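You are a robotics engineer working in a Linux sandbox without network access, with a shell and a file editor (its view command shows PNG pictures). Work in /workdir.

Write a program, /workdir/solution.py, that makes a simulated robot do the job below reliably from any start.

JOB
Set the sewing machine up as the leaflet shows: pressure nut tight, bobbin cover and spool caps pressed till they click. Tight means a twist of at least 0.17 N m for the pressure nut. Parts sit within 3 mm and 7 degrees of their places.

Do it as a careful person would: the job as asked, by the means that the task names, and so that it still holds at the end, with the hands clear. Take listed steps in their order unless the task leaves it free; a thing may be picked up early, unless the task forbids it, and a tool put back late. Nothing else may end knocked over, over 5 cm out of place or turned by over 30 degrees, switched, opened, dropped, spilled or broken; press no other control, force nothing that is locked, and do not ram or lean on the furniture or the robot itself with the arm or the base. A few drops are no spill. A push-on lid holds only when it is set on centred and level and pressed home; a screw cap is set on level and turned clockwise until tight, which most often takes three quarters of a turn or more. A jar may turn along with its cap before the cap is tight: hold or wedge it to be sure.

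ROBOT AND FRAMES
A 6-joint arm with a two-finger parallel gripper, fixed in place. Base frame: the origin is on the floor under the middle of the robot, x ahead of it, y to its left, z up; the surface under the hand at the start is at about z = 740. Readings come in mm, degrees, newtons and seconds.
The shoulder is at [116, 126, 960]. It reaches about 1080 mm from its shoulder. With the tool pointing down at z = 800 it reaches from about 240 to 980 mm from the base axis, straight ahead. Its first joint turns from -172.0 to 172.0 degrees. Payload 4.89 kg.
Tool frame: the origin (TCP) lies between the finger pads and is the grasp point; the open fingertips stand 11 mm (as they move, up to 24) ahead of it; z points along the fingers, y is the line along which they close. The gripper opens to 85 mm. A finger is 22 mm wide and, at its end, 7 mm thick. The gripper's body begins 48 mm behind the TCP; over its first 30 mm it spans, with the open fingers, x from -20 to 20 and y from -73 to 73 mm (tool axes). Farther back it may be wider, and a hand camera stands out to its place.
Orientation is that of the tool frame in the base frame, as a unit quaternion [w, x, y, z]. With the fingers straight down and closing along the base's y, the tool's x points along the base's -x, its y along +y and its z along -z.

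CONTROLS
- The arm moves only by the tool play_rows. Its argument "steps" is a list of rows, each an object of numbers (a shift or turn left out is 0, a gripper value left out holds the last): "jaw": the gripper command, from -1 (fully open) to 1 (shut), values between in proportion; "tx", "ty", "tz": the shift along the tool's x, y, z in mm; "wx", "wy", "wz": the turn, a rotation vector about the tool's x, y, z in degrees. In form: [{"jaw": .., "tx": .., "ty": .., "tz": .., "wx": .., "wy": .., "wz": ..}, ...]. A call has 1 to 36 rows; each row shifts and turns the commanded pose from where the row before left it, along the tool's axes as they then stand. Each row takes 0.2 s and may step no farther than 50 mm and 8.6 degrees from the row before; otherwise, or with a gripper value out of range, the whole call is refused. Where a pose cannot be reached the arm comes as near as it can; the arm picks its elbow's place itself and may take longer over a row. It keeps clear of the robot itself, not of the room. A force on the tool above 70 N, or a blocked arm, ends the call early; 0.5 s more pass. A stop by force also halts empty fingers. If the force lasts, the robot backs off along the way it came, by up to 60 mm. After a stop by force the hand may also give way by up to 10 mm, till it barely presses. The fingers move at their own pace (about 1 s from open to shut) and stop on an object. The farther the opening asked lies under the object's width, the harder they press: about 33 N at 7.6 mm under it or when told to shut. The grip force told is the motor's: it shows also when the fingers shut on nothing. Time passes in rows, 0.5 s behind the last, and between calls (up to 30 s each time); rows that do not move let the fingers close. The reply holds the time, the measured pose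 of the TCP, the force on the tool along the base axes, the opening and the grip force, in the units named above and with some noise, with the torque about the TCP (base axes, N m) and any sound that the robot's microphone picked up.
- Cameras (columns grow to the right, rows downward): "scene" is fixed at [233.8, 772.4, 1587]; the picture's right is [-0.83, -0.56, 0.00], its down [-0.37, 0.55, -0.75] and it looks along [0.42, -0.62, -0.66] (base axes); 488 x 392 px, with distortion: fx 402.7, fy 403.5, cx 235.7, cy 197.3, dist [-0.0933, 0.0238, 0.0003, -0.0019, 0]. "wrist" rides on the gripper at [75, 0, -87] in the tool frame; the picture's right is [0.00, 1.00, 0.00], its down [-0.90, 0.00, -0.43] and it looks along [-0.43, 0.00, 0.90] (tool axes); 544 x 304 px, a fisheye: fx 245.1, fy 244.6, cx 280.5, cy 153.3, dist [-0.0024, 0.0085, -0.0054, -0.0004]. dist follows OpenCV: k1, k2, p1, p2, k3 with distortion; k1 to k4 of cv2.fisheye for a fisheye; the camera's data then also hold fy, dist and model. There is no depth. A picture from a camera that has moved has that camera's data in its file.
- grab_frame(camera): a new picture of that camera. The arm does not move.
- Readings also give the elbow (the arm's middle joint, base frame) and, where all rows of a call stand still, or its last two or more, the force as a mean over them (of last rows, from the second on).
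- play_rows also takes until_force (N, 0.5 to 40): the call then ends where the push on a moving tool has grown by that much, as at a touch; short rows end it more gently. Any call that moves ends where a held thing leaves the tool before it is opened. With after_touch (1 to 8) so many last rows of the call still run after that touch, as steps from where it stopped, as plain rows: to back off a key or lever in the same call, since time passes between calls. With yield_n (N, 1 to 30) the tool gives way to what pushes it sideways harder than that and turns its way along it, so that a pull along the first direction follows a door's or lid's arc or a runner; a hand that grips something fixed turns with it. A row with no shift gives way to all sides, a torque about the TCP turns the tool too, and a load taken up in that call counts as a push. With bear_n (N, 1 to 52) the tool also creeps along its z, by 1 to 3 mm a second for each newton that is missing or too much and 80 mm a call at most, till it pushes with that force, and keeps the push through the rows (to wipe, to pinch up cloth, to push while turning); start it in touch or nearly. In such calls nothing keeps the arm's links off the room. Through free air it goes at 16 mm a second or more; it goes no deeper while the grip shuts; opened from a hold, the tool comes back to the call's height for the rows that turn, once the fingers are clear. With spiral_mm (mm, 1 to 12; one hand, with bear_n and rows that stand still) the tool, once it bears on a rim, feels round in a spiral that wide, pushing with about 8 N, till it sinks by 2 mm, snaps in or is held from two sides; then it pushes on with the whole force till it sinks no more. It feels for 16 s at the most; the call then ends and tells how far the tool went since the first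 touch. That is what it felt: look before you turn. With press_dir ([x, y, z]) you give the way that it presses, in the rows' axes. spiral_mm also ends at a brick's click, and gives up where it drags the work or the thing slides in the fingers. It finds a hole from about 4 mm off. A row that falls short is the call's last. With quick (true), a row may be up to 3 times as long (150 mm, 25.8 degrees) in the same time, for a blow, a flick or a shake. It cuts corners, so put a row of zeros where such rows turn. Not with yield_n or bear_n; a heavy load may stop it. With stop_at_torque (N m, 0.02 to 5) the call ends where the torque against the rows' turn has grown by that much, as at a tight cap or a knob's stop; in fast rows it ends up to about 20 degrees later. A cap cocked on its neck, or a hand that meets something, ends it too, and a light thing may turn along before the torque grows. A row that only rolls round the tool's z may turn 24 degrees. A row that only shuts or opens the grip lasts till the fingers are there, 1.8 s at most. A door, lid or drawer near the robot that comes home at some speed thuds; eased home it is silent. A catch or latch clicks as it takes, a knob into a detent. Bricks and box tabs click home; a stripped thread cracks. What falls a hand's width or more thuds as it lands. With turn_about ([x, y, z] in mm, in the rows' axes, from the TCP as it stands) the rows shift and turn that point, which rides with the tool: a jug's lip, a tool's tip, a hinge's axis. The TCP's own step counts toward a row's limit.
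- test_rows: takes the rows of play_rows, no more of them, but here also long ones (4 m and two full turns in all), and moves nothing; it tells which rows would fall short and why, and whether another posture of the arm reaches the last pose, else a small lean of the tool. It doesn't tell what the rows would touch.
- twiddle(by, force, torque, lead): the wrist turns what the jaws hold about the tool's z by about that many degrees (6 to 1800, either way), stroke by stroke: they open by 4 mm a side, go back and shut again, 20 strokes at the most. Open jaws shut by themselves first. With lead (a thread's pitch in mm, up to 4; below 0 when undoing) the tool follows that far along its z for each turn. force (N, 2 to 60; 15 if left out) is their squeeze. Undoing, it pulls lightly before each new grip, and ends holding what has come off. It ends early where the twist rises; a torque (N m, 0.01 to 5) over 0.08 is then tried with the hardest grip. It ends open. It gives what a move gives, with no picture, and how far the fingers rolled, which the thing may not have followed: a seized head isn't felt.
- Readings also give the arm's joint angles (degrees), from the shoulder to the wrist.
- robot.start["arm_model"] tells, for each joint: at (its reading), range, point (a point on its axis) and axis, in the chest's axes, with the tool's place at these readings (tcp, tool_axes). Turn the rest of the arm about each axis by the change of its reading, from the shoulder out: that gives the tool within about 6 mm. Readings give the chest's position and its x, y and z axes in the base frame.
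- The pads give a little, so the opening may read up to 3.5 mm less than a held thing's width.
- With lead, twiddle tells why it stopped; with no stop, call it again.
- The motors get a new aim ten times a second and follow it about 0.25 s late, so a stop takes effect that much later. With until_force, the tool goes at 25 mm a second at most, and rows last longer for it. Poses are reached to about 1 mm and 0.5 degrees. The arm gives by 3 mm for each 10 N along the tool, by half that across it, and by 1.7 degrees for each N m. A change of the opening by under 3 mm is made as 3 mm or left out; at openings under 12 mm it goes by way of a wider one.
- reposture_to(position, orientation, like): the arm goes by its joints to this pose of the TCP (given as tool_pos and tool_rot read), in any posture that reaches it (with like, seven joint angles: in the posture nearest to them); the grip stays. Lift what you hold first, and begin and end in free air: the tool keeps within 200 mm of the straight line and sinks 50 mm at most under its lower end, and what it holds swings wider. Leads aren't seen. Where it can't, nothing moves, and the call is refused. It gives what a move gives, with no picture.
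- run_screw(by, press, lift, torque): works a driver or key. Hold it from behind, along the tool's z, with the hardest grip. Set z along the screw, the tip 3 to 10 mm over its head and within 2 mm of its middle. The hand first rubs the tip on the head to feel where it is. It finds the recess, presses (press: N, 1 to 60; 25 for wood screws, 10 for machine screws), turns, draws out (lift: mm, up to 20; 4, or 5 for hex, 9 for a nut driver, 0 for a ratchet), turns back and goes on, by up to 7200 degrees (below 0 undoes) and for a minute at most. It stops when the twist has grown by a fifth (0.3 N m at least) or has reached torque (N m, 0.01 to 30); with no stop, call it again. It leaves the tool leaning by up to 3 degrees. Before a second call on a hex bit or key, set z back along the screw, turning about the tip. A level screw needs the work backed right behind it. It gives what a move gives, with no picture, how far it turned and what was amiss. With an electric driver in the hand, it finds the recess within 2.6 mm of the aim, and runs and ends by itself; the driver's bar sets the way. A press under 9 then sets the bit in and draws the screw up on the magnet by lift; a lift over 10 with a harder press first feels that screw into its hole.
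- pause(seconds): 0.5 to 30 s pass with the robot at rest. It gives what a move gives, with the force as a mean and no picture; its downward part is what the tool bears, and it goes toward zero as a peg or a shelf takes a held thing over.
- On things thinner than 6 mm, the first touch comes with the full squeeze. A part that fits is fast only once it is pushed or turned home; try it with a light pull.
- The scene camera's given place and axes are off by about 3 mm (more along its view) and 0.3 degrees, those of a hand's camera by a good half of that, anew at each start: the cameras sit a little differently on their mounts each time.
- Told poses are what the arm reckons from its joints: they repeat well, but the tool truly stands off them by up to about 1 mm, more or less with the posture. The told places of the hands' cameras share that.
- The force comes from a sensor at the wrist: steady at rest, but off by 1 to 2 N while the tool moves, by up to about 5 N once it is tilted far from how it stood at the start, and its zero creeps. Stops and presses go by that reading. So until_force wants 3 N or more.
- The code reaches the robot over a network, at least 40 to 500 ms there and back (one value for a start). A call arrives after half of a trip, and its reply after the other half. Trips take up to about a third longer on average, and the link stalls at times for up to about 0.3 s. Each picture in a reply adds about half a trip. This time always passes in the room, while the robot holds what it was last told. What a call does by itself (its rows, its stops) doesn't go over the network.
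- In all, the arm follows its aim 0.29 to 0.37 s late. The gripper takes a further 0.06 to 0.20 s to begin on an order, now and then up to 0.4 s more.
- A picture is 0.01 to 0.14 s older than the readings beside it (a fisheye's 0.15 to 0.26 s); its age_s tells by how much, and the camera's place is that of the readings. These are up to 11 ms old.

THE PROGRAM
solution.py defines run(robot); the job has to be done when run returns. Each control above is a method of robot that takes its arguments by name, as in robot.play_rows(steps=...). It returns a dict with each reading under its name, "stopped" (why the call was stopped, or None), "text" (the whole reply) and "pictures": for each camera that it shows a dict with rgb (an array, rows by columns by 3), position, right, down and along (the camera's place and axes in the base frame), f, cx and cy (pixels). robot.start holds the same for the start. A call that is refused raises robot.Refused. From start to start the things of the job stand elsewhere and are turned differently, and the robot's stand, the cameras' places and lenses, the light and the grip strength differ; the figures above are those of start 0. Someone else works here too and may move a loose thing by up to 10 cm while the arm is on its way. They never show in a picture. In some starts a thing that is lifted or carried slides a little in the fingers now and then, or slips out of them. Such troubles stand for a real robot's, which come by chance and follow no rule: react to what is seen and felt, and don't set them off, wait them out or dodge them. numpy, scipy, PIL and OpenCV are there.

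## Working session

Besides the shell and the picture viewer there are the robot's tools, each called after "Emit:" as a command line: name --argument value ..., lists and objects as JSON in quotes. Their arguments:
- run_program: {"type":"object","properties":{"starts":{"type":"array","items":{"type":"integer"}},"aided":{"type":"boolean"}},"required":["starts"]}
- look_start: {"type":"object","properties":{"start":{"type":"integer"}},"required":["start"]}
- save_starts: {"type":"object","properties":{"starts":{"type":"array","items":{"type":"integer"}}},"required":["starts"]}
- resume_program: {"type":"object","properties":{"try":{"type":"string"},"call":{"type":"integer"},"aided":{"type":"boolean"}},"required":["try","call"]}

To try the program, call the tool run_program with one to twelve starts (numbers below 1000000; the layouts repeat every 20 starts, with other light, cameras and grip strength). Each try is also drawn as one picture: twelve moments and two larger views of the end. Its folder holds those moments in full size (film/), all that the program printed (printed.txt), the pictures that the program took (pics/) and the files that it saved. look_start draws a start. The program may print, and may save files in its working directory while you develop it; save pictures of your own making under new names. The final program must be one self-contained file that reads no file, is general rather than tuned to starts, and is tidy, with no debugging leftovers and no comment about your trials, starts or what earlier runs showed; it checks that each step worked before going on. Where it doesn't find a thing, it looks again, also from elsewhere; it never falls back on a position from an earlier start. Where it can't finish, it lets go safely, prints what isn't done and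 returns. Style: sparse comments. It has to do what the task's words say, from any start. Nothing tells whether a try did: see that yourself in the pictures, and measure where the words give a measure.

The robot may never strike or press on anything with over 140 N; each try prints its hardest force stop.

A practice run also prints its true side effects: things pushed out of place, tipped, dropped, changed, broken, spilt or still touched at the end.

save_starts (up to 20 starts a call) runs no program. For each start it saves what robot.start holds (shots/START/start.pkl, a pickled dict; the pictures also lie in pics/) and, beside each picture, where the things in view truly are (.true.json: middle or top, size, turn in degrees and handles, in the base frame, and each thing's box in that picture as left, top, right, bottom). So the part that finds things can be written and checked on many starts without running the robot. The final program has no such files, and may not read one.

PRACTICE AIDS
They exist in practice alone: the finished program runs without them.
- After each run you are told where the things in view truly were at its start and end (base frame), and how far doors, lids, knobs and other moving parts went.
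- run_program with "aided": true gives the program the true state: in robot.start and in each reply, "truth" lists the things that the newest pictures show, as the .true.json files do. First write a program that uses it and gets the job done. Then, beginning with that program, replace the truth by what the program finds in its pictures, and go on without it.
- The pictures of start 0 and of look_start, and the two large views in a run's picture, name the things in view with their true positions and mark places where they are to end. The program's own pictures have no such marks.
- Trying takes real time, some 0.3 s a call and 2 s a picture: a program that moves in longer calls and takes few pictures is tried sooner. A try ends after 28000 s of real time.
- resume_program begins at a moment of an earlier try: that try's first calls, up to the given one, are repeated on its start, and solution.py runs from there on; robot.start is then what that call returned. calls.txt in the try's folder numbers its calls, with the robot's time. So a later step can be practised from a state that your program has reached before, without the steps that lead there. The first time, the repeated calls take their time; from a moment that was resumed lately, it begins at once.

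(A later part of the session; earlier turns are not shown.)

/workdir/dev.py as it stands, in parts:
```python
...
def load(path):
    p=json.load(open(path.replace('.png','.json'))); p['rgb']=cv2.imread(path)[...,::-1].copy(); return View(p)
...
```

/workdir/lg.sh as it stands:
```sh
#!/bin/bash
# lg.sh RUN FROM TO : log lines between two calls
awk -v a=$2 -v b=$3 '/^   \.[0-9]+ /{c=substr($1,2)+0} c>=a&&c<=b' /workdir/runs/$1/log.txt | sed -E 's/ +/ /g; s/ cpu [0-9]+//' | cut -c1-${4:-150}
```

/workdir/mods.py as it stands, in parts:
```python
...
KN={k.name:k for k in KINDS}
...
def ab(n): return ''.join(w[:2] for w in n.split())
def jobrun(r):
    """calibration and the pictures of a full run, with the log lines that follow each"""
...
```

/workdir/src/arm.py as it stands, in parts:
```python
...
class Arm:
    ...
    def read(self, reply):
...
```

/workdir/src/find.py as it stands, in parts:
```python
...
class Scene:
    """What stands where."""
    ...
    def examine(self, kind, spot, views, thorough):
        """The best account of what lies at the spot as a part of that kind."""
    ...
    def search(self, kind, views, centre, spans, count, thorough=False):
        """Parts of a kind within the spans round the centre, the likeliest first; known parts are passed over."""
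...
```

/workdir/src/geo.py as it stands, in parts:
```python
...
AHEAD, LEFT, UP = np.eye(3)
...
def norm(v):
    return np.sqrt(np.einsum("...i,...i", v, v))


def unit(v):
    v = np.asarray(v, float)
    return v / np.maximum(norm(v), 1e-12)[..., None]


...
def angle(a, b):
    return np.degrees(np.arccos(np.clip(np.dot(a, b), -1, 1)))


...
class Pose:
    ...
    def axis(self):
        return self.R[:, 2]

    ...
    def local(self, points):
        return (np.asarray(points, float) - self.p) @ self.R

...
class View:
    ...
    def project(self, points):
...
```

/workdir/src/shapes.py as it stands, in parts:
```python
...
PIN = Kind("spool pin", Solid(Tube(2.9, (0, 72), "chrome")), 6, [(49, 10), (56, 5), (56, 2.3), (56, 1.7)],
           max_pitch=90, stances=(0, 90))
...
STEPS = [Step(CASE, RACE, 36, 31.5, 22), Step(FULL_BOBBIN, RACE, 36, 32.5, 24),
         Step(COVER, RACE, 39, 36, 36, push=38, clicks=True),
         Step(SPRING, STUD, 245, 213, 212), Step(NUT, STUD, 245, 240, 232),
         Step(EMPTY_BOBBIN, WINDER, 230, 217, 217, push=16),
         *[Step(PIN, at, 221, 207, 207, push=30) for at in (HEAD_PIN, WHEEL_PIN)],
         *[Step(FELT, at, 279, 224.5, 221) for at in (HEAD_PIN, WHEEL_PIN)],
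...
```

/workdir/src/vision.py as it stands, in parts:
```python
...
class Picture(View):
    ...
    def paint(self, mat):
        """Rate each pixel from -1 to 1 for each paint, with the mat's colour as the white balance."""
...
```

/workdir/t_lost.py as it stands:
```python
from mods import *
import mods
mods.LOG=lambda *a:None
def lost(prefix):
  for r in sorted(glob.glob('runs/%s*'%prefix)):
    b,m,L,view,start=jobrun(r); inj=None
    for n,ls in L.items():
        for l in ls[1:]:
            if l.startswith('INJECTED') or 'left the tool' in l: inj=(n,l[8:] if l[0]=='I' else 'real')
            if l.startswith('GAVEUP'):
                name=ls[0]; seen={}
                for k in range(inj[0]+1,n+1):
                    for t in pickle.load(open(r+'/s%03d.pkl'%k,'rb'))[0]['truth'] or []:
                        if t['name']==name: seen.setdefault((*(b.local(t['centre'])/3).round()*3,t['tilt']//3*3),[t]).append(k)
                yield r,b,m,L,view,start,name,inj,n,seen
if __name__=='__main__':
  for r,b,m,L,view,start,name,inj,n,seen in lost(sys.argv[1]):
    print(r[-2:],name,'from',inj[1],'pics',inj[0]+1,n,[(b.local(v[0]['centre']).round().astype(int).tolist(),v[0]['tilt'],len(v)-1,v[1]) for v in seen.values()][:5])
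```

```bash
cd /workdir
python3 sm.py 020 | sed 's/; the commanded[^>]*//; s/{[a-z ]*in row [0-9]*: the held thing left the tool}//g; s/r720 r720 r720//; s/<[0-9]*:SETBACK injected drop>//; s/<[0-9]*:sweep[^>]*>/S/g; s/<[0-9]*:not there[^>]*>/-/g; s/the tool went since the first touch/went/g' | grep -E "^==|sppi|spca" | cut -c1-520
```

```text
== 020_start81
[440] sppi s0.47 s0.40 {heard: thud} <455:INJECTED [ 39. -385. 300.]>  - s0.60/90° s0.60/90° h0.44 z+0.2 T <476:hemmed False 222.01> {k and bears again, or is held from two sides} {went: [1.0, 1.1, -14.2]} <478:spiral True 208.04> low194.74 <480:SETBACK it isn't in the fingers as it should be> {out of reach, approached as far as the arm can: row 3 (row 3: joint 4 at its end (1 is at the shoulder); short by 9.0 mm and 0.0 degrees)} {out of reach, approached as far as the arm can: row 1 (row 1: joint 4 at its end (1 
[661] spca s0.82 s0.78 {heard: thud} <676:INJECTED [-109. -70. 234.]>  - s0.79 s0.76 h0.49 z-0.7 SNAP low267.23 in0.68/+2.5
== 020_start82
[347] sppi s0.60 s0.51 {heard: thud} <361:INJECTED [ 40. -385. 300.]>  - s0.51/76° s0.52/76° STAGE T s0.41/90° s0.58/92° s0.61/90° s0.60/90° <394:SETBACK it isn't in the fingers as it should be> s0.57/90° s0.62/91° <407:SETBACK it isn't in the fingers as it should be> s0.61/90° s0.62/90° h0.00 z+0.2 low200.72 T pre-0.8
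[672] spca s0.84 s0.75 {heard: thud} <687:INJECTED [ 54. -260. 304.]>  s0.82 s0.75 h0.36 z+1.6 SNAP low267.04 in0.64/+1.0
== 020_start83
[340] sppi s0.48 s0.52 {heard: thud} <354:INJECTED [ -42. -386. 300.]>  s0.58 s0.54 h0.44 z+0.0 low205.27 T pre-1.29
[638] spca s0.82 s0.80 {heard: thud} <652:INJECTED [ 5. -276. 309.]>  - s0.82 s0.79 h0.42 z+1.6 SNAP low267.08 in0.72/+0.0
== 020_start84
[489] sppi s0.49 s0.47 {heard: thud} <503:INJECTED [ 40. -384. 299.]>  s0.38/79° s0.42/82° STAGE T s0.24/90° s0.49/90° <526:NOPLAN> s0.50 s0.47 h0.41 z-0.1 low206.35 T pre-0.82
[555] sppi S s0.25/90° s0.50/90° s0.61/82° <566:NOPLAN> S - s0.45/90° s0.62/90°  {heard: thud} <583:SETBACK stopped in row 17: the held thing left the tool> - s0.47/90° s0.48/90° <590:NOPLAN> S s0.45/90° s0.44/90° <599:NOPLAN> S S - S S S S S S S - S S S S S S S S S S s0.23/90° - S S S S <685:GAVEUP>
[833] spca s0.71 s0.72 {heard: thud} <848:INJECTED [ -22. -224. 309.]>  - s0.47/118° s0.55/117° STAGE  {heard: thud} <864:SETBACK stopped in row 20: the held thing left the tool> - s0.58/117° s0.52/118° STAGE s0.80 s0.72 h0.50 z+1.9 low267.5 in0.69/+1.0 T SNAP pre-0.62
[915] spca s0.84 s0.76 h0.52 z+1.6 low265.88 in0.63/+2.0 T pre-1.32 T pre-1.32 - S S S S S s0.53/111° - s0.51/104° - s0.51/111° - - s0.53/110° - s0.46/104° - S S S S S - S S S S S - - s0.43/105° s0.69/99° <1039:NOPLAN> S S S S S S S S <1069:GAVEUP>
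== 020_start85
[307] sppi s0.51 s0.43 {heard: thud} <322:INJECTED [ 39. -385. 300.]>  s0.46 s0.40 h0.40 z+1.5 low201.63 T pre-0.27
[584] spca s0.82 s0.80 {heard: thud} <599:INJECTED [ 46. -304. 300.]>  s0.81 s0.76 h0.39 z+1.6*(0.41) SNAP low267.83 in0.69/+0.0
[623] spca s0.82 s0.79 h0.56 z-1.1 T <642:hemmed False 279.14> {k and bears again, or is held from two sides} {went: [1.8, -0.2, -5.5]} <644:spiral True 273.5> T low271.16 in0.66/+6.5 in0.62/+7.5 T SNAP pre-0.07
== 020_start86
[763] sppi s0.47 s0.45 {heard: thud} <777:INJECTED [ 39. -384. 300.]>  s0.51 s0.45 h0.42 z+0.1 low204.58 T pre-0.09
[1015] spca s0.82 s0.78 {heard: thud} <1030:INJECTED [ 29. -272. 300.]>  s0.82 s0.78 h0.43 z+2.0 SNAP low267.13 in0.76/+0.5
== 020_start87
[378] sppi s0.64 s0.62 {heard: thud} <392:INJECTED [ 30. -282. 305.]>  - s0.57/90° s0.58/90° h0.38 z+1.1 low200.52 T pre-0.25
[423] sppi s0.44 - s0.25 S S s0.37 s0.34 h0.30 z-0.6 low203.35 T pre-0.45
[665] spca s0.81 s0.80 {heard: thud} <679:INJECTED [ 6. -426. 208.]>  s0.82 s0.79 h0.33 z-0.8 SNAP low266.74 in0.73/+1.5
[703] spca s0.74/29° s0.74/28° STAGE T s0.81 s0.78 h0.28 z+2.1*(0.29) SNAP low269.21 in0.70/+0.5
== 020_start88
[311] sppi s0.54 s0.44 {heard: thud} <325:INJECTED [ 41. -385. 300.]>  s0.34/90° s0.36 s0.39 h0.40 z+0.1 low203.85 T pre-0.57
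[361] sppi S - s0.41/80° s0.44/79° s0.42/75° STAGE T s0.41 s0.42 h0.42 z-0.7 low203.32 T pre-0.47
[623] spca s0.81 s0.77 {heard: thud} <638:INJECTED [ 14. -248. 307.]>  - s0.78 s0.77 h0.52 z+1.7 SNAP low266.06 in0.71/+0.0
```

View /workdir/runs/020_start83/film.png

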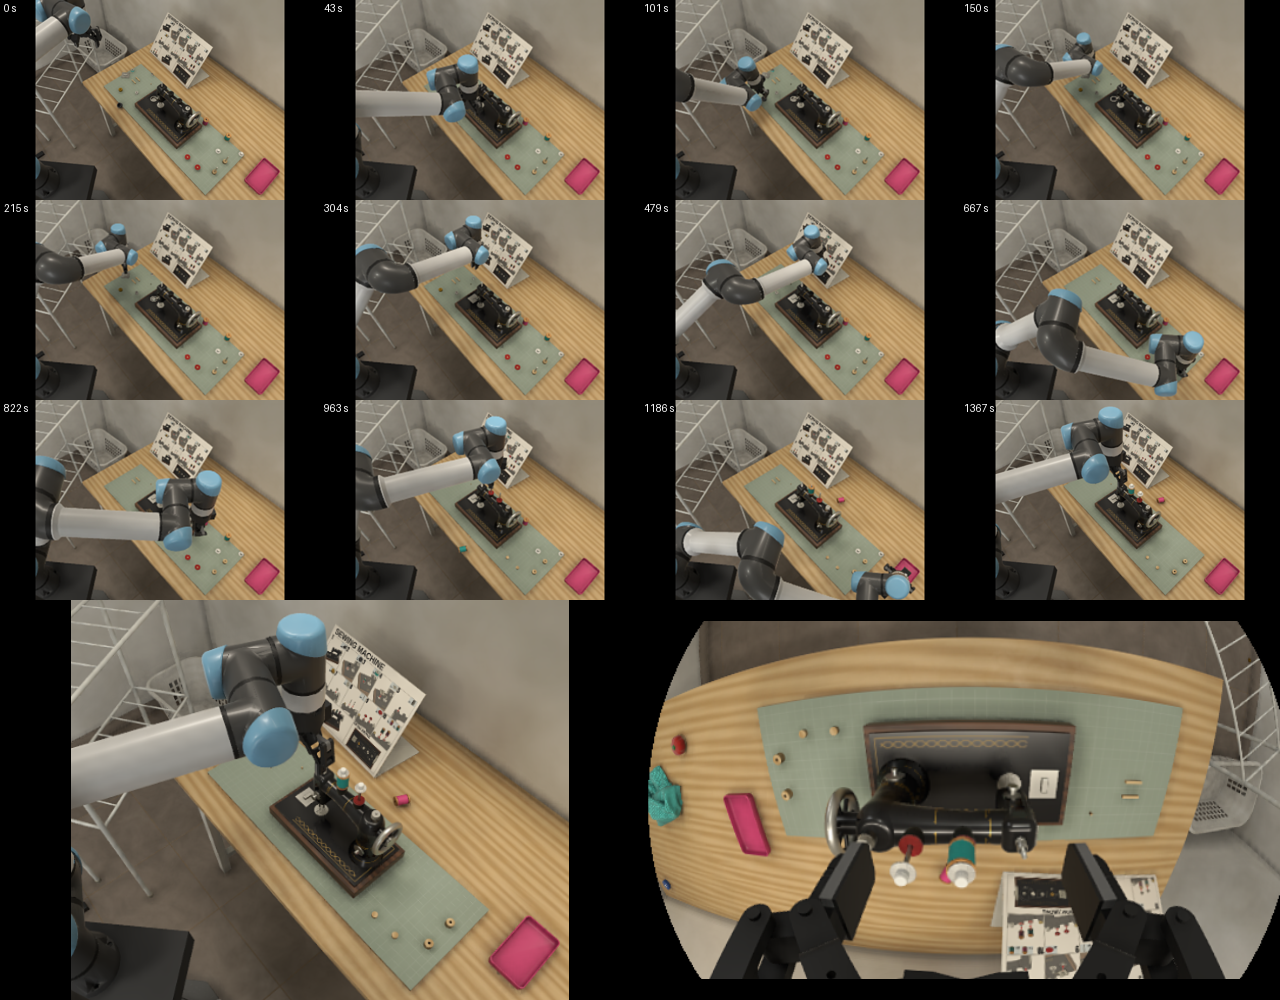

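```bash
cd /workdir; ./lg.sh 020_start84 929 950 150 | grep -v -E "machine|pic"; echo ---; ./lg.sh 020_start88 686 709 170 | grep -v -E "machine|pic"; echo ---; ./lg.sh 020_start82 390 395 150 | grep -v -E "machine|pic"; echo ---;  ./lg.sh 020_start81 473 490 140 | grep -v -E "machine|pic"
```

```text
 .930 t2426 [521.1, -527.6, 1080.8] F [-0.4, -0.3, 0.4] w 14.0 28.2 
 .931 t2432 [521.0, -527.9, 1053.0] F [-0.7, 0.1, 0.8] w 14.0 28.9 
 .932 t2435 [521.2, -528.1, 1047.1] F [-0.7, 0.9, 20.3] w 14.0 28.5 
 .933 t2436 [521.5, -527.2, 1046.9] F [-0.2, -0.4, 3.4] w 14.0 28.0 
 .934 t2439 [521.7, -527.3, 1045.1] F [-1.4, 1.1, 25.3] w 14.0 28.0 
 .935 t2440 [522.1, -527.6, 1045.3] F [0.5, -0.9, 5.2] w 14.0 28.6 
 > lowered 265.88
 .936 t2442 [522.0, -527.5, 1045.3] F [-0.2, 0.1, 0.5] w 18.7 0.0 
 .937 t2444 [521.6, -527.7, 1068.5] F [0.0, -0.1, 0.1] w 18.7 0.1 
 .939 t2446 [521.1, -528.7, 1086.6] F [0.1, 0.3, 0.4] w 85.3 0.0 
 > seated spool cap [ 521.1 -528.5 1026.1] tilt 0.0 score 0.63 2.0 TRUE off [ 0.9 1.5 -1.1] tilt 0
 .942 t2448 [520.8, -527.6, 1073.7] F [-0.1, -0.4, 0.6] w 0.0 28.6 
 .943 t2449 [520.8, -527.6, 1073.8] F [-0.2, -0.3, 0.6] w 0.0 34.7 
 .944 t2453 [520.7, -527.4, 1056.9] F [0.1, 0.2, 1.0] w 0.0 32.8 stopped in row 14: touch 
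 .945 t2456 [520.9, -528.2, 1056.1] F [-1.7, 3.7, 40.6] w 0.0 33.2 
 .946 t2457 [520.9, -528.1, 1056.5] F [-0.5, 0.8, 9.0] w 0.0 33.1 
 > pressed -1.32
 .947 t2459 [520.8, -528.3, 1089.9] F [-0.2, 0.2, -0.3] w 0.0 34.8 
 .948 t2460 [520.6, -528.0, 1093.6] F [-0.3, 0.0, -0.2] w 0.0 34.8 
 .950 t2461 [520.9, -528.2, 1073.8] F [-0.2, 0.0, 0.8] w 0.0 34.7 
---
 .686 t1483 [450.1, -527.8, 1046.1] F [-0.1, -0.4, 1.5] w 18.8 0.1 
 .687 t1485 [450.3, -528.1, 1069.1] F [-0.2, -1.0, 0.8] w 18.8 0.0 
 .689 t1486 [450.3, -528.0, 1086.6] F [-0.4, -0.9, 0.9] w 85.2 0.0 
 > seated spool cap [ 449.7 -528.1 1026.4] tilt 0.0 score 0.76 0.5 TRUE off [ 0.3 0.1 -0.4] tilt 0
 .692 t1488 [450.5, -528.1, 1074.9] F [-0.1, -0.7, 1.4] w 0.0 25.6 
 .693 t1490 [450.5, -528.1, 1074.9] F [-0.3, -0.8, 1.5] w 0.0 30.0 
 .694 t1493 [450.3, -528.4, 1058.0] F [-0.3, -1.0, 2.4] w 0.0 27.0 stopped in row 14: touch 
 .695 t1496 [450.2, -528.9, 1057.0] F [-0.8, 0.0, 40.8] w 0.0 27.1 
 .696 t1498 [450.5, -528.0, 1057.6] F [-0.1, -0.8, 9.4] w 0.0 26.8 
 > pressed -0.57
 .697 t1499 [450.4, -528.6, 1091.7] F [-0.1, -0.9, 1.0] w 0.0 30.3 
 .698 t1500 [450.7, -528.7, 1094.6] F [-0.5, -1.2, 1.0] w 0.0 29.7 
 .700 t1502 [450.3, -527.6, 1073.8] F [-0.4, -1.0, 1.6] w 0.0 29.2 
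 .701 t1503 [450.3, -527.6, 1073.9] F [-0.2, -1.1, 1.7] w 0.0 29.6 
 .702 t1507 [450.1, -527.5, 1057.8] F [0.4, -1.4, 2.4] w 0.0 26.9 stopped in row 14: touch 
 .703 t1510 [450.4, -528.8, 1056.6] F [-0.9, 1.0, 52.9] w 0.0 27.1 
 .704 t1511 [450.8, -527.8, 1057.7] F [-0.5, -0.6, 12.0] w 0.0 27.1 
 > pressed -0.47
 .705 t1513 [450.9, -528.2, 1090.7] F [0.3, -1.1, 1.3] w 0.0 30.0 
 .706 t1514 [450.2, -529.0, 1094.0] F [-0.2, -1.6, 1.5] w 0.0 29.4 
 .707 t1515 [450.3, -528.9, 1094.3] F [0.0, -1.5, 1.4] w 0.0 30.1 
 .709 t1517 [419.3, -405.7, 1150.0] F [-0.2, -0.8, 1.4] w 84.8 0.1 
---
 .390 t803 [754.2, -233.7, 817.9] F [0.2, -0.5, -0.3] w 19.5 0.2 
 > seen spool pin [ 772.7 -236. 753.2] tilt 90.1 score 0.60 TRUE off [ 0.3 1. -0.2] tilt 90
 > plan [-56. 0. 22.75 0. 90. 0. ] 20 True 0.14
 .392 t806 [754.1, -233.6, 818.0] F [-0.5, -1.0, -0.4] w 19.5 0.0 
 .393 t810 [754.0, -234.1, 776.9] F [-0.3, -1.0, -0.1] w 19.5 0.1 
 .394 t812 [754.2, -233.9, 779.8] F [0.1, -0.7, 4.3] w 0.0 19.0 
 > SETBACK it isn't in the fingers as it should be
 .395 t813 [754.1, -233.8, 779.8] F [-0.4, -0.7, 4.4] w 0.0 19.2 
---
 .473 t986 [570.9, -86.0, 1058.7] F [-0.2, 2.8, 0.7] w 5.7 37.3 
 .474 t994 [570.6, -86.2, 1027.8] F [1.1, 2.3, 1.7] w 5.7 36.9 stopped in row 31: touch 
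 .475 t998 [573.7, -81.4, 1027.7] F [0.4, 2.5, 0.6] w 5.7 37.5 
 .476 t999 [570.6, -86.7, 1027.7] F [0.6, 2.8, 0.9] w 5.7 37.3 
 > hemmed False 222.01
 .477 t1005 [570.8, -85.1, 1013.3] F [0.5, 2.7, 1.1] w 5.7 37.5 stopped in row 3: it sank and bears again, or is held from two sides {'the t
 .478 t1006 [570.8, -85.1, 1013.3] F [0.4, 2.7, 1.0] w 5.7 37.0 
 > spiral True 208.04
 .479 t1009 [569.9, -84.5, 1000.1] F [-2.6, 4.0, 3.2] w 0.0 28.6 
 .480 t1010 [569.8, -84.6, 1000.0] F [-0.6, 4.8, 1.6] w 0.0 28.9 
 > lowered 194.74
 > SETBACK it isn't in the fingers as it should be
 .481 t1012 [569.8, -84.7, 1000.0] F [-1.0, 4.5, 1.8] w 0.0 29.0 
 .482 t1013 [570.2, -84.9, 999.9] F [0.4, 2.8, 0.5] w 10.8 0.1 
 .483 t1015 [553.0, -73.7, 1000.9] F [1.0, 2.6, 0.9] w 10.8 0.2 {'out of reach, approached as far as the arm can': 'row 3 (row 3: joint 4 at
 .484 t1016 [548.8, -72.0, 1001.0] F [0.8, 2.9, 1.7] w 10.8 0.1 {'out of reach, approached as far as the arm can': 'row 1 (row 1: joint 4 at
 > SETBACK the arm fell short
 .485 t1017 [549.0, -72.1, 1001.0] F [1.1, 2.8, 1.6] w 10.8 0.0 
 .487 t1022 [591.2, -96.0, 1068.9] F [-0.4, 0.5, 0.5] w 0.0 30.8 
 .488 t1023 [591.1, -96.1, 1069.0] F [-0.4, 0.5, 0.8] w 0.0 30.8 
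 .489 t1027 [591.1, -96.3, 1052.6] F [0.1, 0.3, 0.5] w 0.0 31.0 stopped in row 14: touch 
 .490 t1030 [590.9, -97.2, 1052.1] F [-5.8, 2.5, 38.7] w 0.0 28.7 
```

```bash
cd /workdir && export OMP_NUM_THREADS=1 OPENBLAS_NUM_THREADS=1; ./lg.sh 020_start88 679 686 170 | grep -v -E "machine|pic"; cat > t_inv.py <<'E'
from mods import *
import re,mods,multiprocessing,os
def nums(s): return [float(x) for x in re.findall(r'-?\d+\.?\d*',s)]
rests=Scene.rests; K=KN[sys.argv[1]]
def go(r):
    b,m,L,view,_=jobrun(r); sc=Scene(b); sc.machine=m; out=[]; prev=None
    for n,ls in L.items():
        l=[l for l in ls[1:] if l.startswith('seen '+K.name)]
        if l and prev==n-1 and len(out)<6 and ('TRUE' not in l[0] or norm(np.array(nums(l[0])[5:8]))<15):
            vs=[view(n),view(n-1)]; p=np.array(nums(l[0])[:3]); o=[nums(l[0])[-1]]; ims=[]
            for s in 1,-1:
                Scene.rests=lambda self,k,sp:[(a,b_,c) for a,b_,c in rests(self,k,sp) if a.axis[2]*s>0.1]
                e=sc.examine(K,p,vs,True); o+=[round(e.score,2),round(angle(e.pose.axis,UP))]
            for v in vs:
                q=v.project(p); ims.append(cv2.resize(cv2.getRectSubPix((255*(v.rgb/255.)**.6).astype(np.uint8),(76,76),tuple(map(float,q))),None,fx=2.4,fy=2.4,interpolation=cv2.INTER_CUBIC))
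            out.append((o+[int(r[5:8]),int(r.split('start')[1]),n],np.vstack(ims)))
        if l: prev=n
    return out
with multiprocessing.Pool(2) as pool: O=sum(pool.map(go,[r for r in sorted(glob.glob('runs/0[12]*')) if os.path.exists(r+'/cal.pkl') and int(r[5:8])>=13]),[])
U=sorted([o for o in O if o[0][0]<60],key=lambda o:o[0][1]-o[0][3])[:6]; I=[o for o in O if o[0][0]>120]
print(len(O)); print(np.array([o[0] for o in U+I]))
cv2.imwrite('v/%s.png'%ab(K.name),np.hstack([o[1] for o in (U[:4]+I[:4]+U*3)[:8]])[...,::-1])
E
python3 t_inv.py "bobbin case"; python3 t_inv.py "pressure nut"; python3 -c "
import cv2,numpy as np
cv2.imwrite('v/a.png',np.vstack([cv2.imread('v/boca.png'),cv2.imread('v/prnu.png')]))"
```

```text
 .680 t1467 [450.2, -527.8, 1081.3] F [-0.5, -1.0, 1.1] w 13.6 27.5 
 .681 t1473 [450.3, -528.1, 1053.8] F [-0.3, -0.9, 1.8] w 13.6 27.5 
 .682 t1476 [450.4, -528.1, 1046.0] F [0.0, -0.5, 22.3] w 13.6 27.0 
 .683 t1477 [450.1, -527.5, 1046.1] F [-0.2, -0.5, 5.9] w 13.6 26.9 
 .684 t1480 [450.1, -527.8, 1045.8] F [-0.6, 0.7, 25.8] w 13.6 27.6 
 .685 t1481 [450.1, -527.9, 1046.1] F [-0.3, -0.3, 6.7] w 13.6 27.3 
 > lowered 266.91
 .686 t1483 [450.1, -527.8, 1046.1] F [-0.1, -0.4, 1.5] w 18.8 0.1 
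79
[[  0.     0.52   0.     0.53 180.    14.    43.    16.  ]
 [  0.     0.82   0.     0.79 180.    16.    59.    17.  ]
 [  0.     0.81   0.     0.78 180.    16.    56.    14.  ]
 [  0.     0.83   0.     0.79 180.    14.    43.    17.  ]
 [  0.     0.83   0.     0.79 180.    15.    43.    18.  ]
 [  0.     0.82   0.     0.78 180.    15.    53.    14.  ]]
84
[[  0.     0.86   0.     0.81 180.    14.    49.    35.  ]
 [  0.     0.84   0.     0.79 180.    14.    53.    45.  ]
 [  0.     0.35   0.     0.28 180.    16.    58.    90.  ]
 [  0.85   0.85   0.     0.76 180.    18.    61.    34.  ]
 [  0.     0.83   0.     0.73 180.    16.    58.    91.  ]
 [  0.     0.78   0.     0.65 180.    20.    87.    56.  ]
 [154.     0.6   26.     0.54 180.    20.    84.    59.  ]
 [154.     0.75  23.     0.48 180.    20.    84.    60.  ]
 [180.     0.76   0.     0.75 180.    20.    84.    63.  ]]
```

View /workdir/v/a.png

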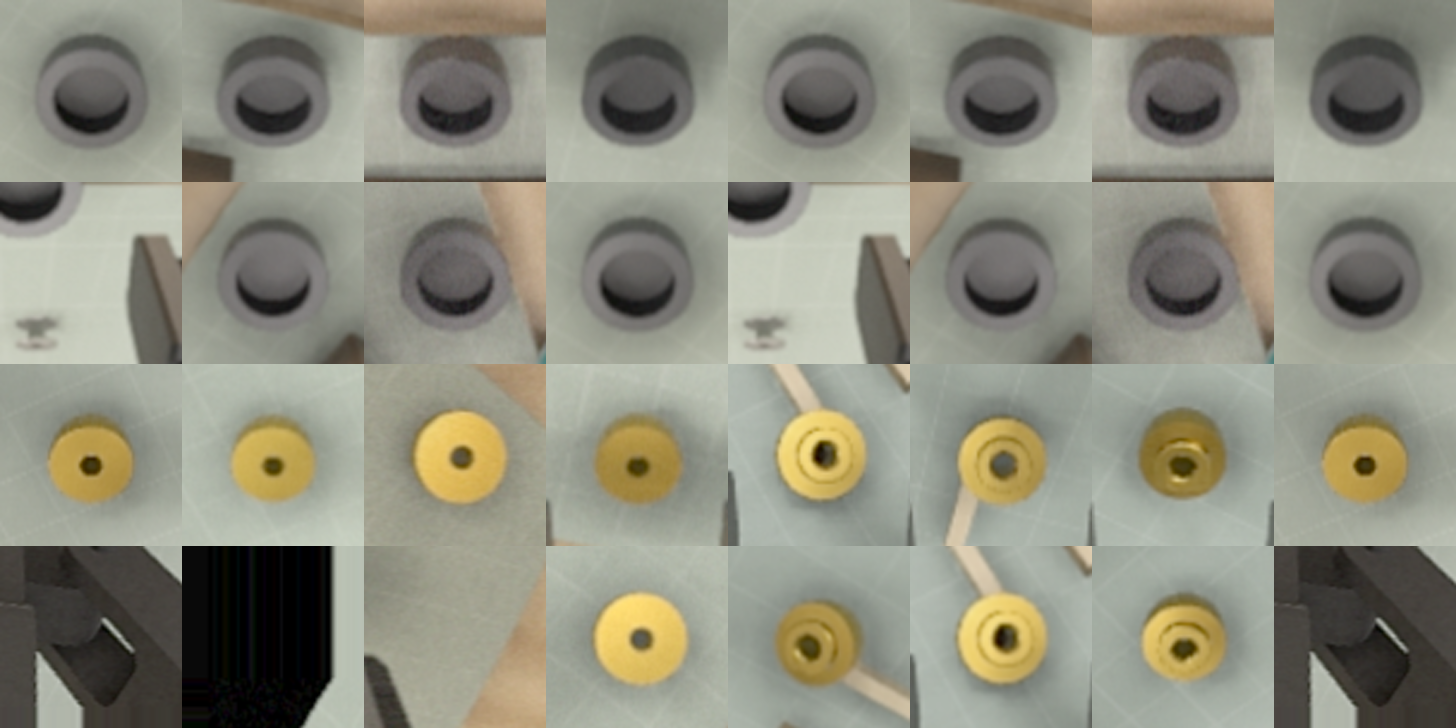

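```bash
cd /workdir && export OMP_NUM_THREADS=1 OPENBLAS_NUM_THREADS=1; cat > t_end.py <<'E'
from mods import *
for r in sorted(glob.glob('runs/%s*'%sys.argv[1])):
    b,m,L,view,start=jobrun(r); S={}
    for n in L:
        for t in pickle.load(open(r+'/s%03d.pkl'%n,'rb'))[0]['truth'] or []:
            q=m.local(t['centre'])
            for k,s in enumerate(STEPS):
                if s.kind.name==t['name'] and norm(q-[*s.at,s.home+s.kind.height/2])<8: S[k]=t['tilt']
    print(r[-2:],' '.join('%s:%s'%(ab(s.kind.name),S.get(k,'-')) for k,s in enumerate(STEPS)),open(r+'/log.txt').read().count('snap'))
E
python3 t_end.py 016; python3 t_end.py 020; ./lg.sh 020_start81 48 112 150 | grep -v -E "machine|pic" | grep -E ">|touch|heard"
```

```text
47 boca:0 fubo:0 boco:- prsp:0 prnu:0 embo:0 sppi:0 sppi:0 spfe:0 spfe:- tesp:180 pisp:0 spca:0 spca:0 2
56 boca:0 fubo:0 boco:0 prsp:0 prnu:0 embo:0 sppi:0 sppi:1 spfe:180 spfe:0 tesp:0 pisp:0 spca:0 spca:0 3
57 boca:0 fubo:0 boco:0 prsp:0 prnu:0 embo:0 sppi:0 sppi:- spfe:0 spfe:- tesp:0 pisp:0 spca:0 spca:0 2
58 boca:0 fubo:0 boco:- prsp:0 prnu:0 embo:0 sppi:0 sppi:0 spfe:0 spfe:- tesp:0 pisp:0 spca:0 spca:0 2
59 boca:0 fubo:0 boco:0 prsp:0 prnu:0 embo:0 sppi:0 sppi:0 spfe:0 spfe:- tesp:0 pisp:0 spca:0 spca:0 3
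60 boca:0 fubo:0 boco:0 prsp:0 prnu:0 embo:0 sppi:0 sppi:- spfe:0 spfe:- tesp:0 pisp:180 spca:0 spca:- 2
81 boca:0 fubo:180 boco:0 prsp:0 prnu:- embo:180 sppi:0 sppi:0 spfe:0 spfe:0 tesp:180 pisp:0 spca:1 spca:0 3
82 boca:0 fubo:0 boco:0 prsp:0 prnu:- embo:0 sppi:0 sppi:0 spfe:0 spfe:0 tesp:- pisp:0 spca:0 spca:0 3
83 boca:0 fubo:180 boco:0 prsp:0 prnu:- embo:- sppi:- sppi:- spfe:- spfe:- tesp:- pisp:- spca:- spca:- 3
84 boca:0 fubo:0 boco:0 prsp:0 prnu:180 embo:- sppi:0 sppi:- spfe:0 spfe:0 tesp:180 pisp:0 spca:0 spca:0 2
85 boca:0 fubo:0 boco:0 prsp:180 prnu:0 embo:0 sppi:0 sppi:1 spfe:180 spfe:0 tesp:- pisp:180 spca:0 spca:22 3
86 boca:- fubo:90 boco:- prsp:0 prnu:0 embo:- sppi:0 sppi:0 spfe:180 spfe:0 tesp:180 pisp:0 spca:0 spca:1 2
87 boca:0 fubo:0 boco:0 prsp:0 prnu:0 embo:- sppi:0 sppi:0 spfe:0 spfe:0 tesp:180 pisp:- spca:0 spca:0 3
88 boca:0 fubo:0 boco:0 prsp:0 prnu:0 embo:0 sppi:0 sppi:180 spfe:0 spfe:0 tesp:- pisp:0 spca:0 spca:0 2
 > INJECTED [ 12. 141. 138.]
 > SETBACK injected drop
 > seated bobbin case [590.7 36.3 778.4] tilt 0.0 score 0.33 0.0 TRUE off [0.3 8.7 8.6] tilt 46
 > seated bobbin case [590.9 36.6 778.4] tilt 0.0 score 0.29 0.0 TRUE off [0.1 8.4 8.6] tilt 46
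 > STEP full bobbin
 > seen full bobbin [546.8 224.6 755.2] tilt 0.0 score 0.80 TRUE off [0.2 0.4 0.8] tilt 0
 > seen full bobbin [546.9 224.8 755.2] tilt 0.0 score 0.78 TRUE off [0.1 0.2 0.8] tilt 0
 > plan [ 1.72 0. 30.53 -0. -169. -0. ] 34.6 True 11.0
 .69 t130 [557.7, 168.7, 874.4] F [-0.2, 0.6, 0.5] w 25.5 0.0 {'heard': 'thud'}
 > INJECTED [-25. 259. 125.]
 > SETBACK injected drop
 > not there -1
 > seen full bobbin [579.3 204.3 755.2] tilt 0.0 score 0.77 TRUE off [-0.3 -0.3 0.8] tilt 180
 > seen full bobbin [579.4 204.3 755.2] tilt 0.0 score 0.76 TRUE off [-0.4 -0.3 0.8] tilt 180
 > plan [ 1.72 0. 30.53 -0. -169. -0. ] 34.6 True 11.0
 > held 0 full bobbin [591.5 36.5 813.6] tilt 0.1 score 0.51 TRUE off [-0.5 0.5 0.4] tilt 180
 > held z full bobbin [591.6 36.5 813.6] tilt 0.1 score 0.45 [0. 0.02 0.06] 0.34 TRUE off [-0.5 0.4 0.4] tilt 180
 .88 t172 [591.3, 40.9, 824.2] F [0.4, 0.4, 0.0] w 20.4 23.4 stopped in row 17: touch 
 .89 t176 [595.5, 41.5, 824.7] F [-0.1, -0.7, 0.7] w 20.4 23.3 stopped in row 18: touch 
 > hemmed False 44.24
 > slid 8.24
 > spiral True 29.04
 > lowered 29.04
 > seated full bobbin [590.8 36.6 779.2] tilt 0.0 score -0.09 15.5 TRUE off [ 1.2 -11.6 12.8] tilt 178
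 > seated full bobbin [591.1 36.5 779.2] tilt 0.0 score -0.13 15.5 TRUE off [ 0.9 -11.5 12.8] tilt 178
 > seen full bobbin [590.1 26.7 793.7] tilt 0.0 score 0.68 TRUE off [ 1.9 -1.7 -1.7] tilt 178
 > seen full bobbin [590.9 26.8 793.7] tilt 0.0 score 0.67 TRUE off [ 1.1 -1.8 -1.7] tilt 178
 > plan [ 9.58 0. 30.16 -0. -160. -0. ] 34.6 True 20.0
```

```bash
cd /workdir && export OMP_NUM_THREADS=1 OPENBLAS_NUM_THREADS=1
grep -h "> seated" runs/01[3-9]*/log.txt | grep -v "TRUE off.*tilt [1-9][0-9]$" | python3 -c "
import sys,re,collections
D=collections.defaultdict(list)
for l in sys.stdin: D[l[11:l.index('[')]].append(float(re.search(r'score (\S+)',l)[1]))
for k,v in D.items(): print(k,len(v),sorted(v)[:8])"; ./lg.sh 020_start88 395 420 130 | grep -v -E "machine|pic"; cat > t_pv.py <<'E'
from mods import *
ims=[]
for r in ('020_start82','020_start87','020_start81'):
    b,m,L,view,_=jobrun('runs/'+r); sc=Scene(b); sc.machine=m; k=0
    for n,ls in L.items():
        l=[l for l in ls[1:] if l.startswith('seen spool pin') and l.endswith('tilt 90')]
        if l and k<2:
            k+=1; v=view(n); p=np.array([float(x) for x in l[0][l[0].index('[')+1:l[0].index(']')].split()]); e=sc.examine(PIN,p,[v],True)
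            a=e.pose.axis; s=unit(np.cross(a,p-v.pos)); u,w=np.meshgrid(np.linspace(-44,44,704),np.linspace(-8,8,128))
            ims.append(cv2.remap(v.rgb,np.float32(v.project(e.middle+u[...,None]*a+w[...,None]*s)),None,cv2.INTER_CUBIC))
cv2.imwrite('v/a.png',np.hstack([np.vstack(ims[0::2]),np.vstack(ims[1::2])])[...,::-1])
E
python3 t_pv.py
```

```text
bobbin case  43 [0.54, 0.55, 0.56, 0.56, 0.57, 0.58, 0.58, 0.59]
full bobbin  43 [0.53, 0.56, 0.59, 0.6, 0.61, 0.62, 0.62, 0.63]
bobbin cover  41 [0.72, 0.73, 0.74, 0.74, 0.75, 0.76, 0.77, 0.78]
presser spring  45 [0.29, 0.32, 0.34, 0.34, 0.34, 0.34, 0.35, 0.36]
pressure nut  43 [0.66, 0.67, 0.67, 0.68, 0.68, 0.68, 0.69, 0.69]
spool felt  83 [0.83, 0.83, 0.83, 0.83, 0.84, 0.84, 0.84, 0.84]
teal spool  44 [0.62, 0.63, 0.63, 0.64, 0.67, 0.68, 0.69, 0.69]
pink spool  43 [0.52, 0.6, 0.61, 0.62, 0.63, 0.64, 0.66, 0.66]
spool cap  90 [-0.27, -0.26, 0.57, 0.61, 0.64, 0.66, 0.66, 0.67]
 .396 t926 [450.0, -528.2, 1066.9] F [-1.1, -1.1, 0.4] w 6.0 35.5 
 > held 0 spool pin [ 450. -528.4 1039.6] tilt 0.1 score 0.42 TRUE off [-0.2 0.3 -0.6] tilt 180
 > held z spool pin [ 450. -528.4 1038.9] tilt 0.1 score 0.37 [ 0. 0.03 -0.74] 0.1 TRUE off [-0.2 0.3 0.1] tilt 180
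 .398 t928 [449.8, -527.4, 1066.5] F [-1.1, -0.7, 0.4] w 6.0 35.0 
 .399 t936 [449.9, -527.7, 1030.7] F [-0.6, -0.7, 0.7] w 6.0 34.9 
 .400 t939 [450.1, -527.6, 1017.1] F [-0.4, -0.8, 19.2] w 6.0 35.0 
 .401 t941 [450.0, -527.5, 1017.1] F [-0.4, -0.6, 1.3] w 6.0 35.8 
 > lowered 203.32
 .402 t942 [450.0, -527.5, 1017.1] F [-0.2, -0.7, 0.8] w 10.8 0.0 
 .403 t944 [450.6, -527.0, 1068.6] F [-0.4, -0.7, 0.4] w 10.8 0.0 
 .405 t946 [450.5, -527.3, 1069.5] F [-0.6, -0.5, 0.5] w 0.0 29.6 
 .406 t947 [450.5, -527.3, 1069.5] F [-0.9, -0.6, 0.3] w 0.0 29.8 
 .407 t950 [450.5, -527.5, 1053.2] F [-0.7, 0.1, 1.1] w 0.0 27.1 stopped in row 14: touch 
 .408 t954 [450.2, -528.9, 1052.9] F [-0.5, -0.8, 39.8] w 0.0 27.0 
 .409 t955 [450.3, -528.7, 1053.2] F [-1.2, -0.3, 10.2] w 0.0 27.0 
 > pressed -0.47
 .410 t956 [450.1, -529.3, 1086.2] F [-0.7, -0.5, 0.0] w 0.0 29.6 
 .411 t957 [451.0, -528.2, 1090.9] F [-0.7, -0.3, 0.5] w 0.0 29.7 
 > STEP spool felt
 .413 t963 [256.6, -589.0, 831.9] F [-0.5, -0.4, -0.2] w 85.2 0.0 
 > seen spool felt [ 257.3 -589.6 761.1] tilt 0.0 score 1.06 TRUE off [-0.3 0.6 -0.1] tilt 0
 .416 t969 [258.0, -589.4, 823.5] F [-0.5, -0.6, 0.5] w 42.0 0.0 
 > seen spool felt [ 256.9 -589.7 761.1] tilt 0.0 score 1.03 TRUE off [ 0.1 0.7 -0.1] tilt 0
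 > plan [ 0. 0. 21.87 0. 180. 0. ] 42 True 0.0
 .418 t971 [257.2, -589.7, 823.3] F [-0.8, -0.3, -0.1] w 42.0 0.1 
 .419 t974 [257.3, -590.5, 781.4] F [-0.6, -0.5, 0.6] w 41.6 0.0 
 .420 t976 [257.3, -590.5, 781.4] F [-0.4, -0.4, 0.8] w 26.8 23.6 
```

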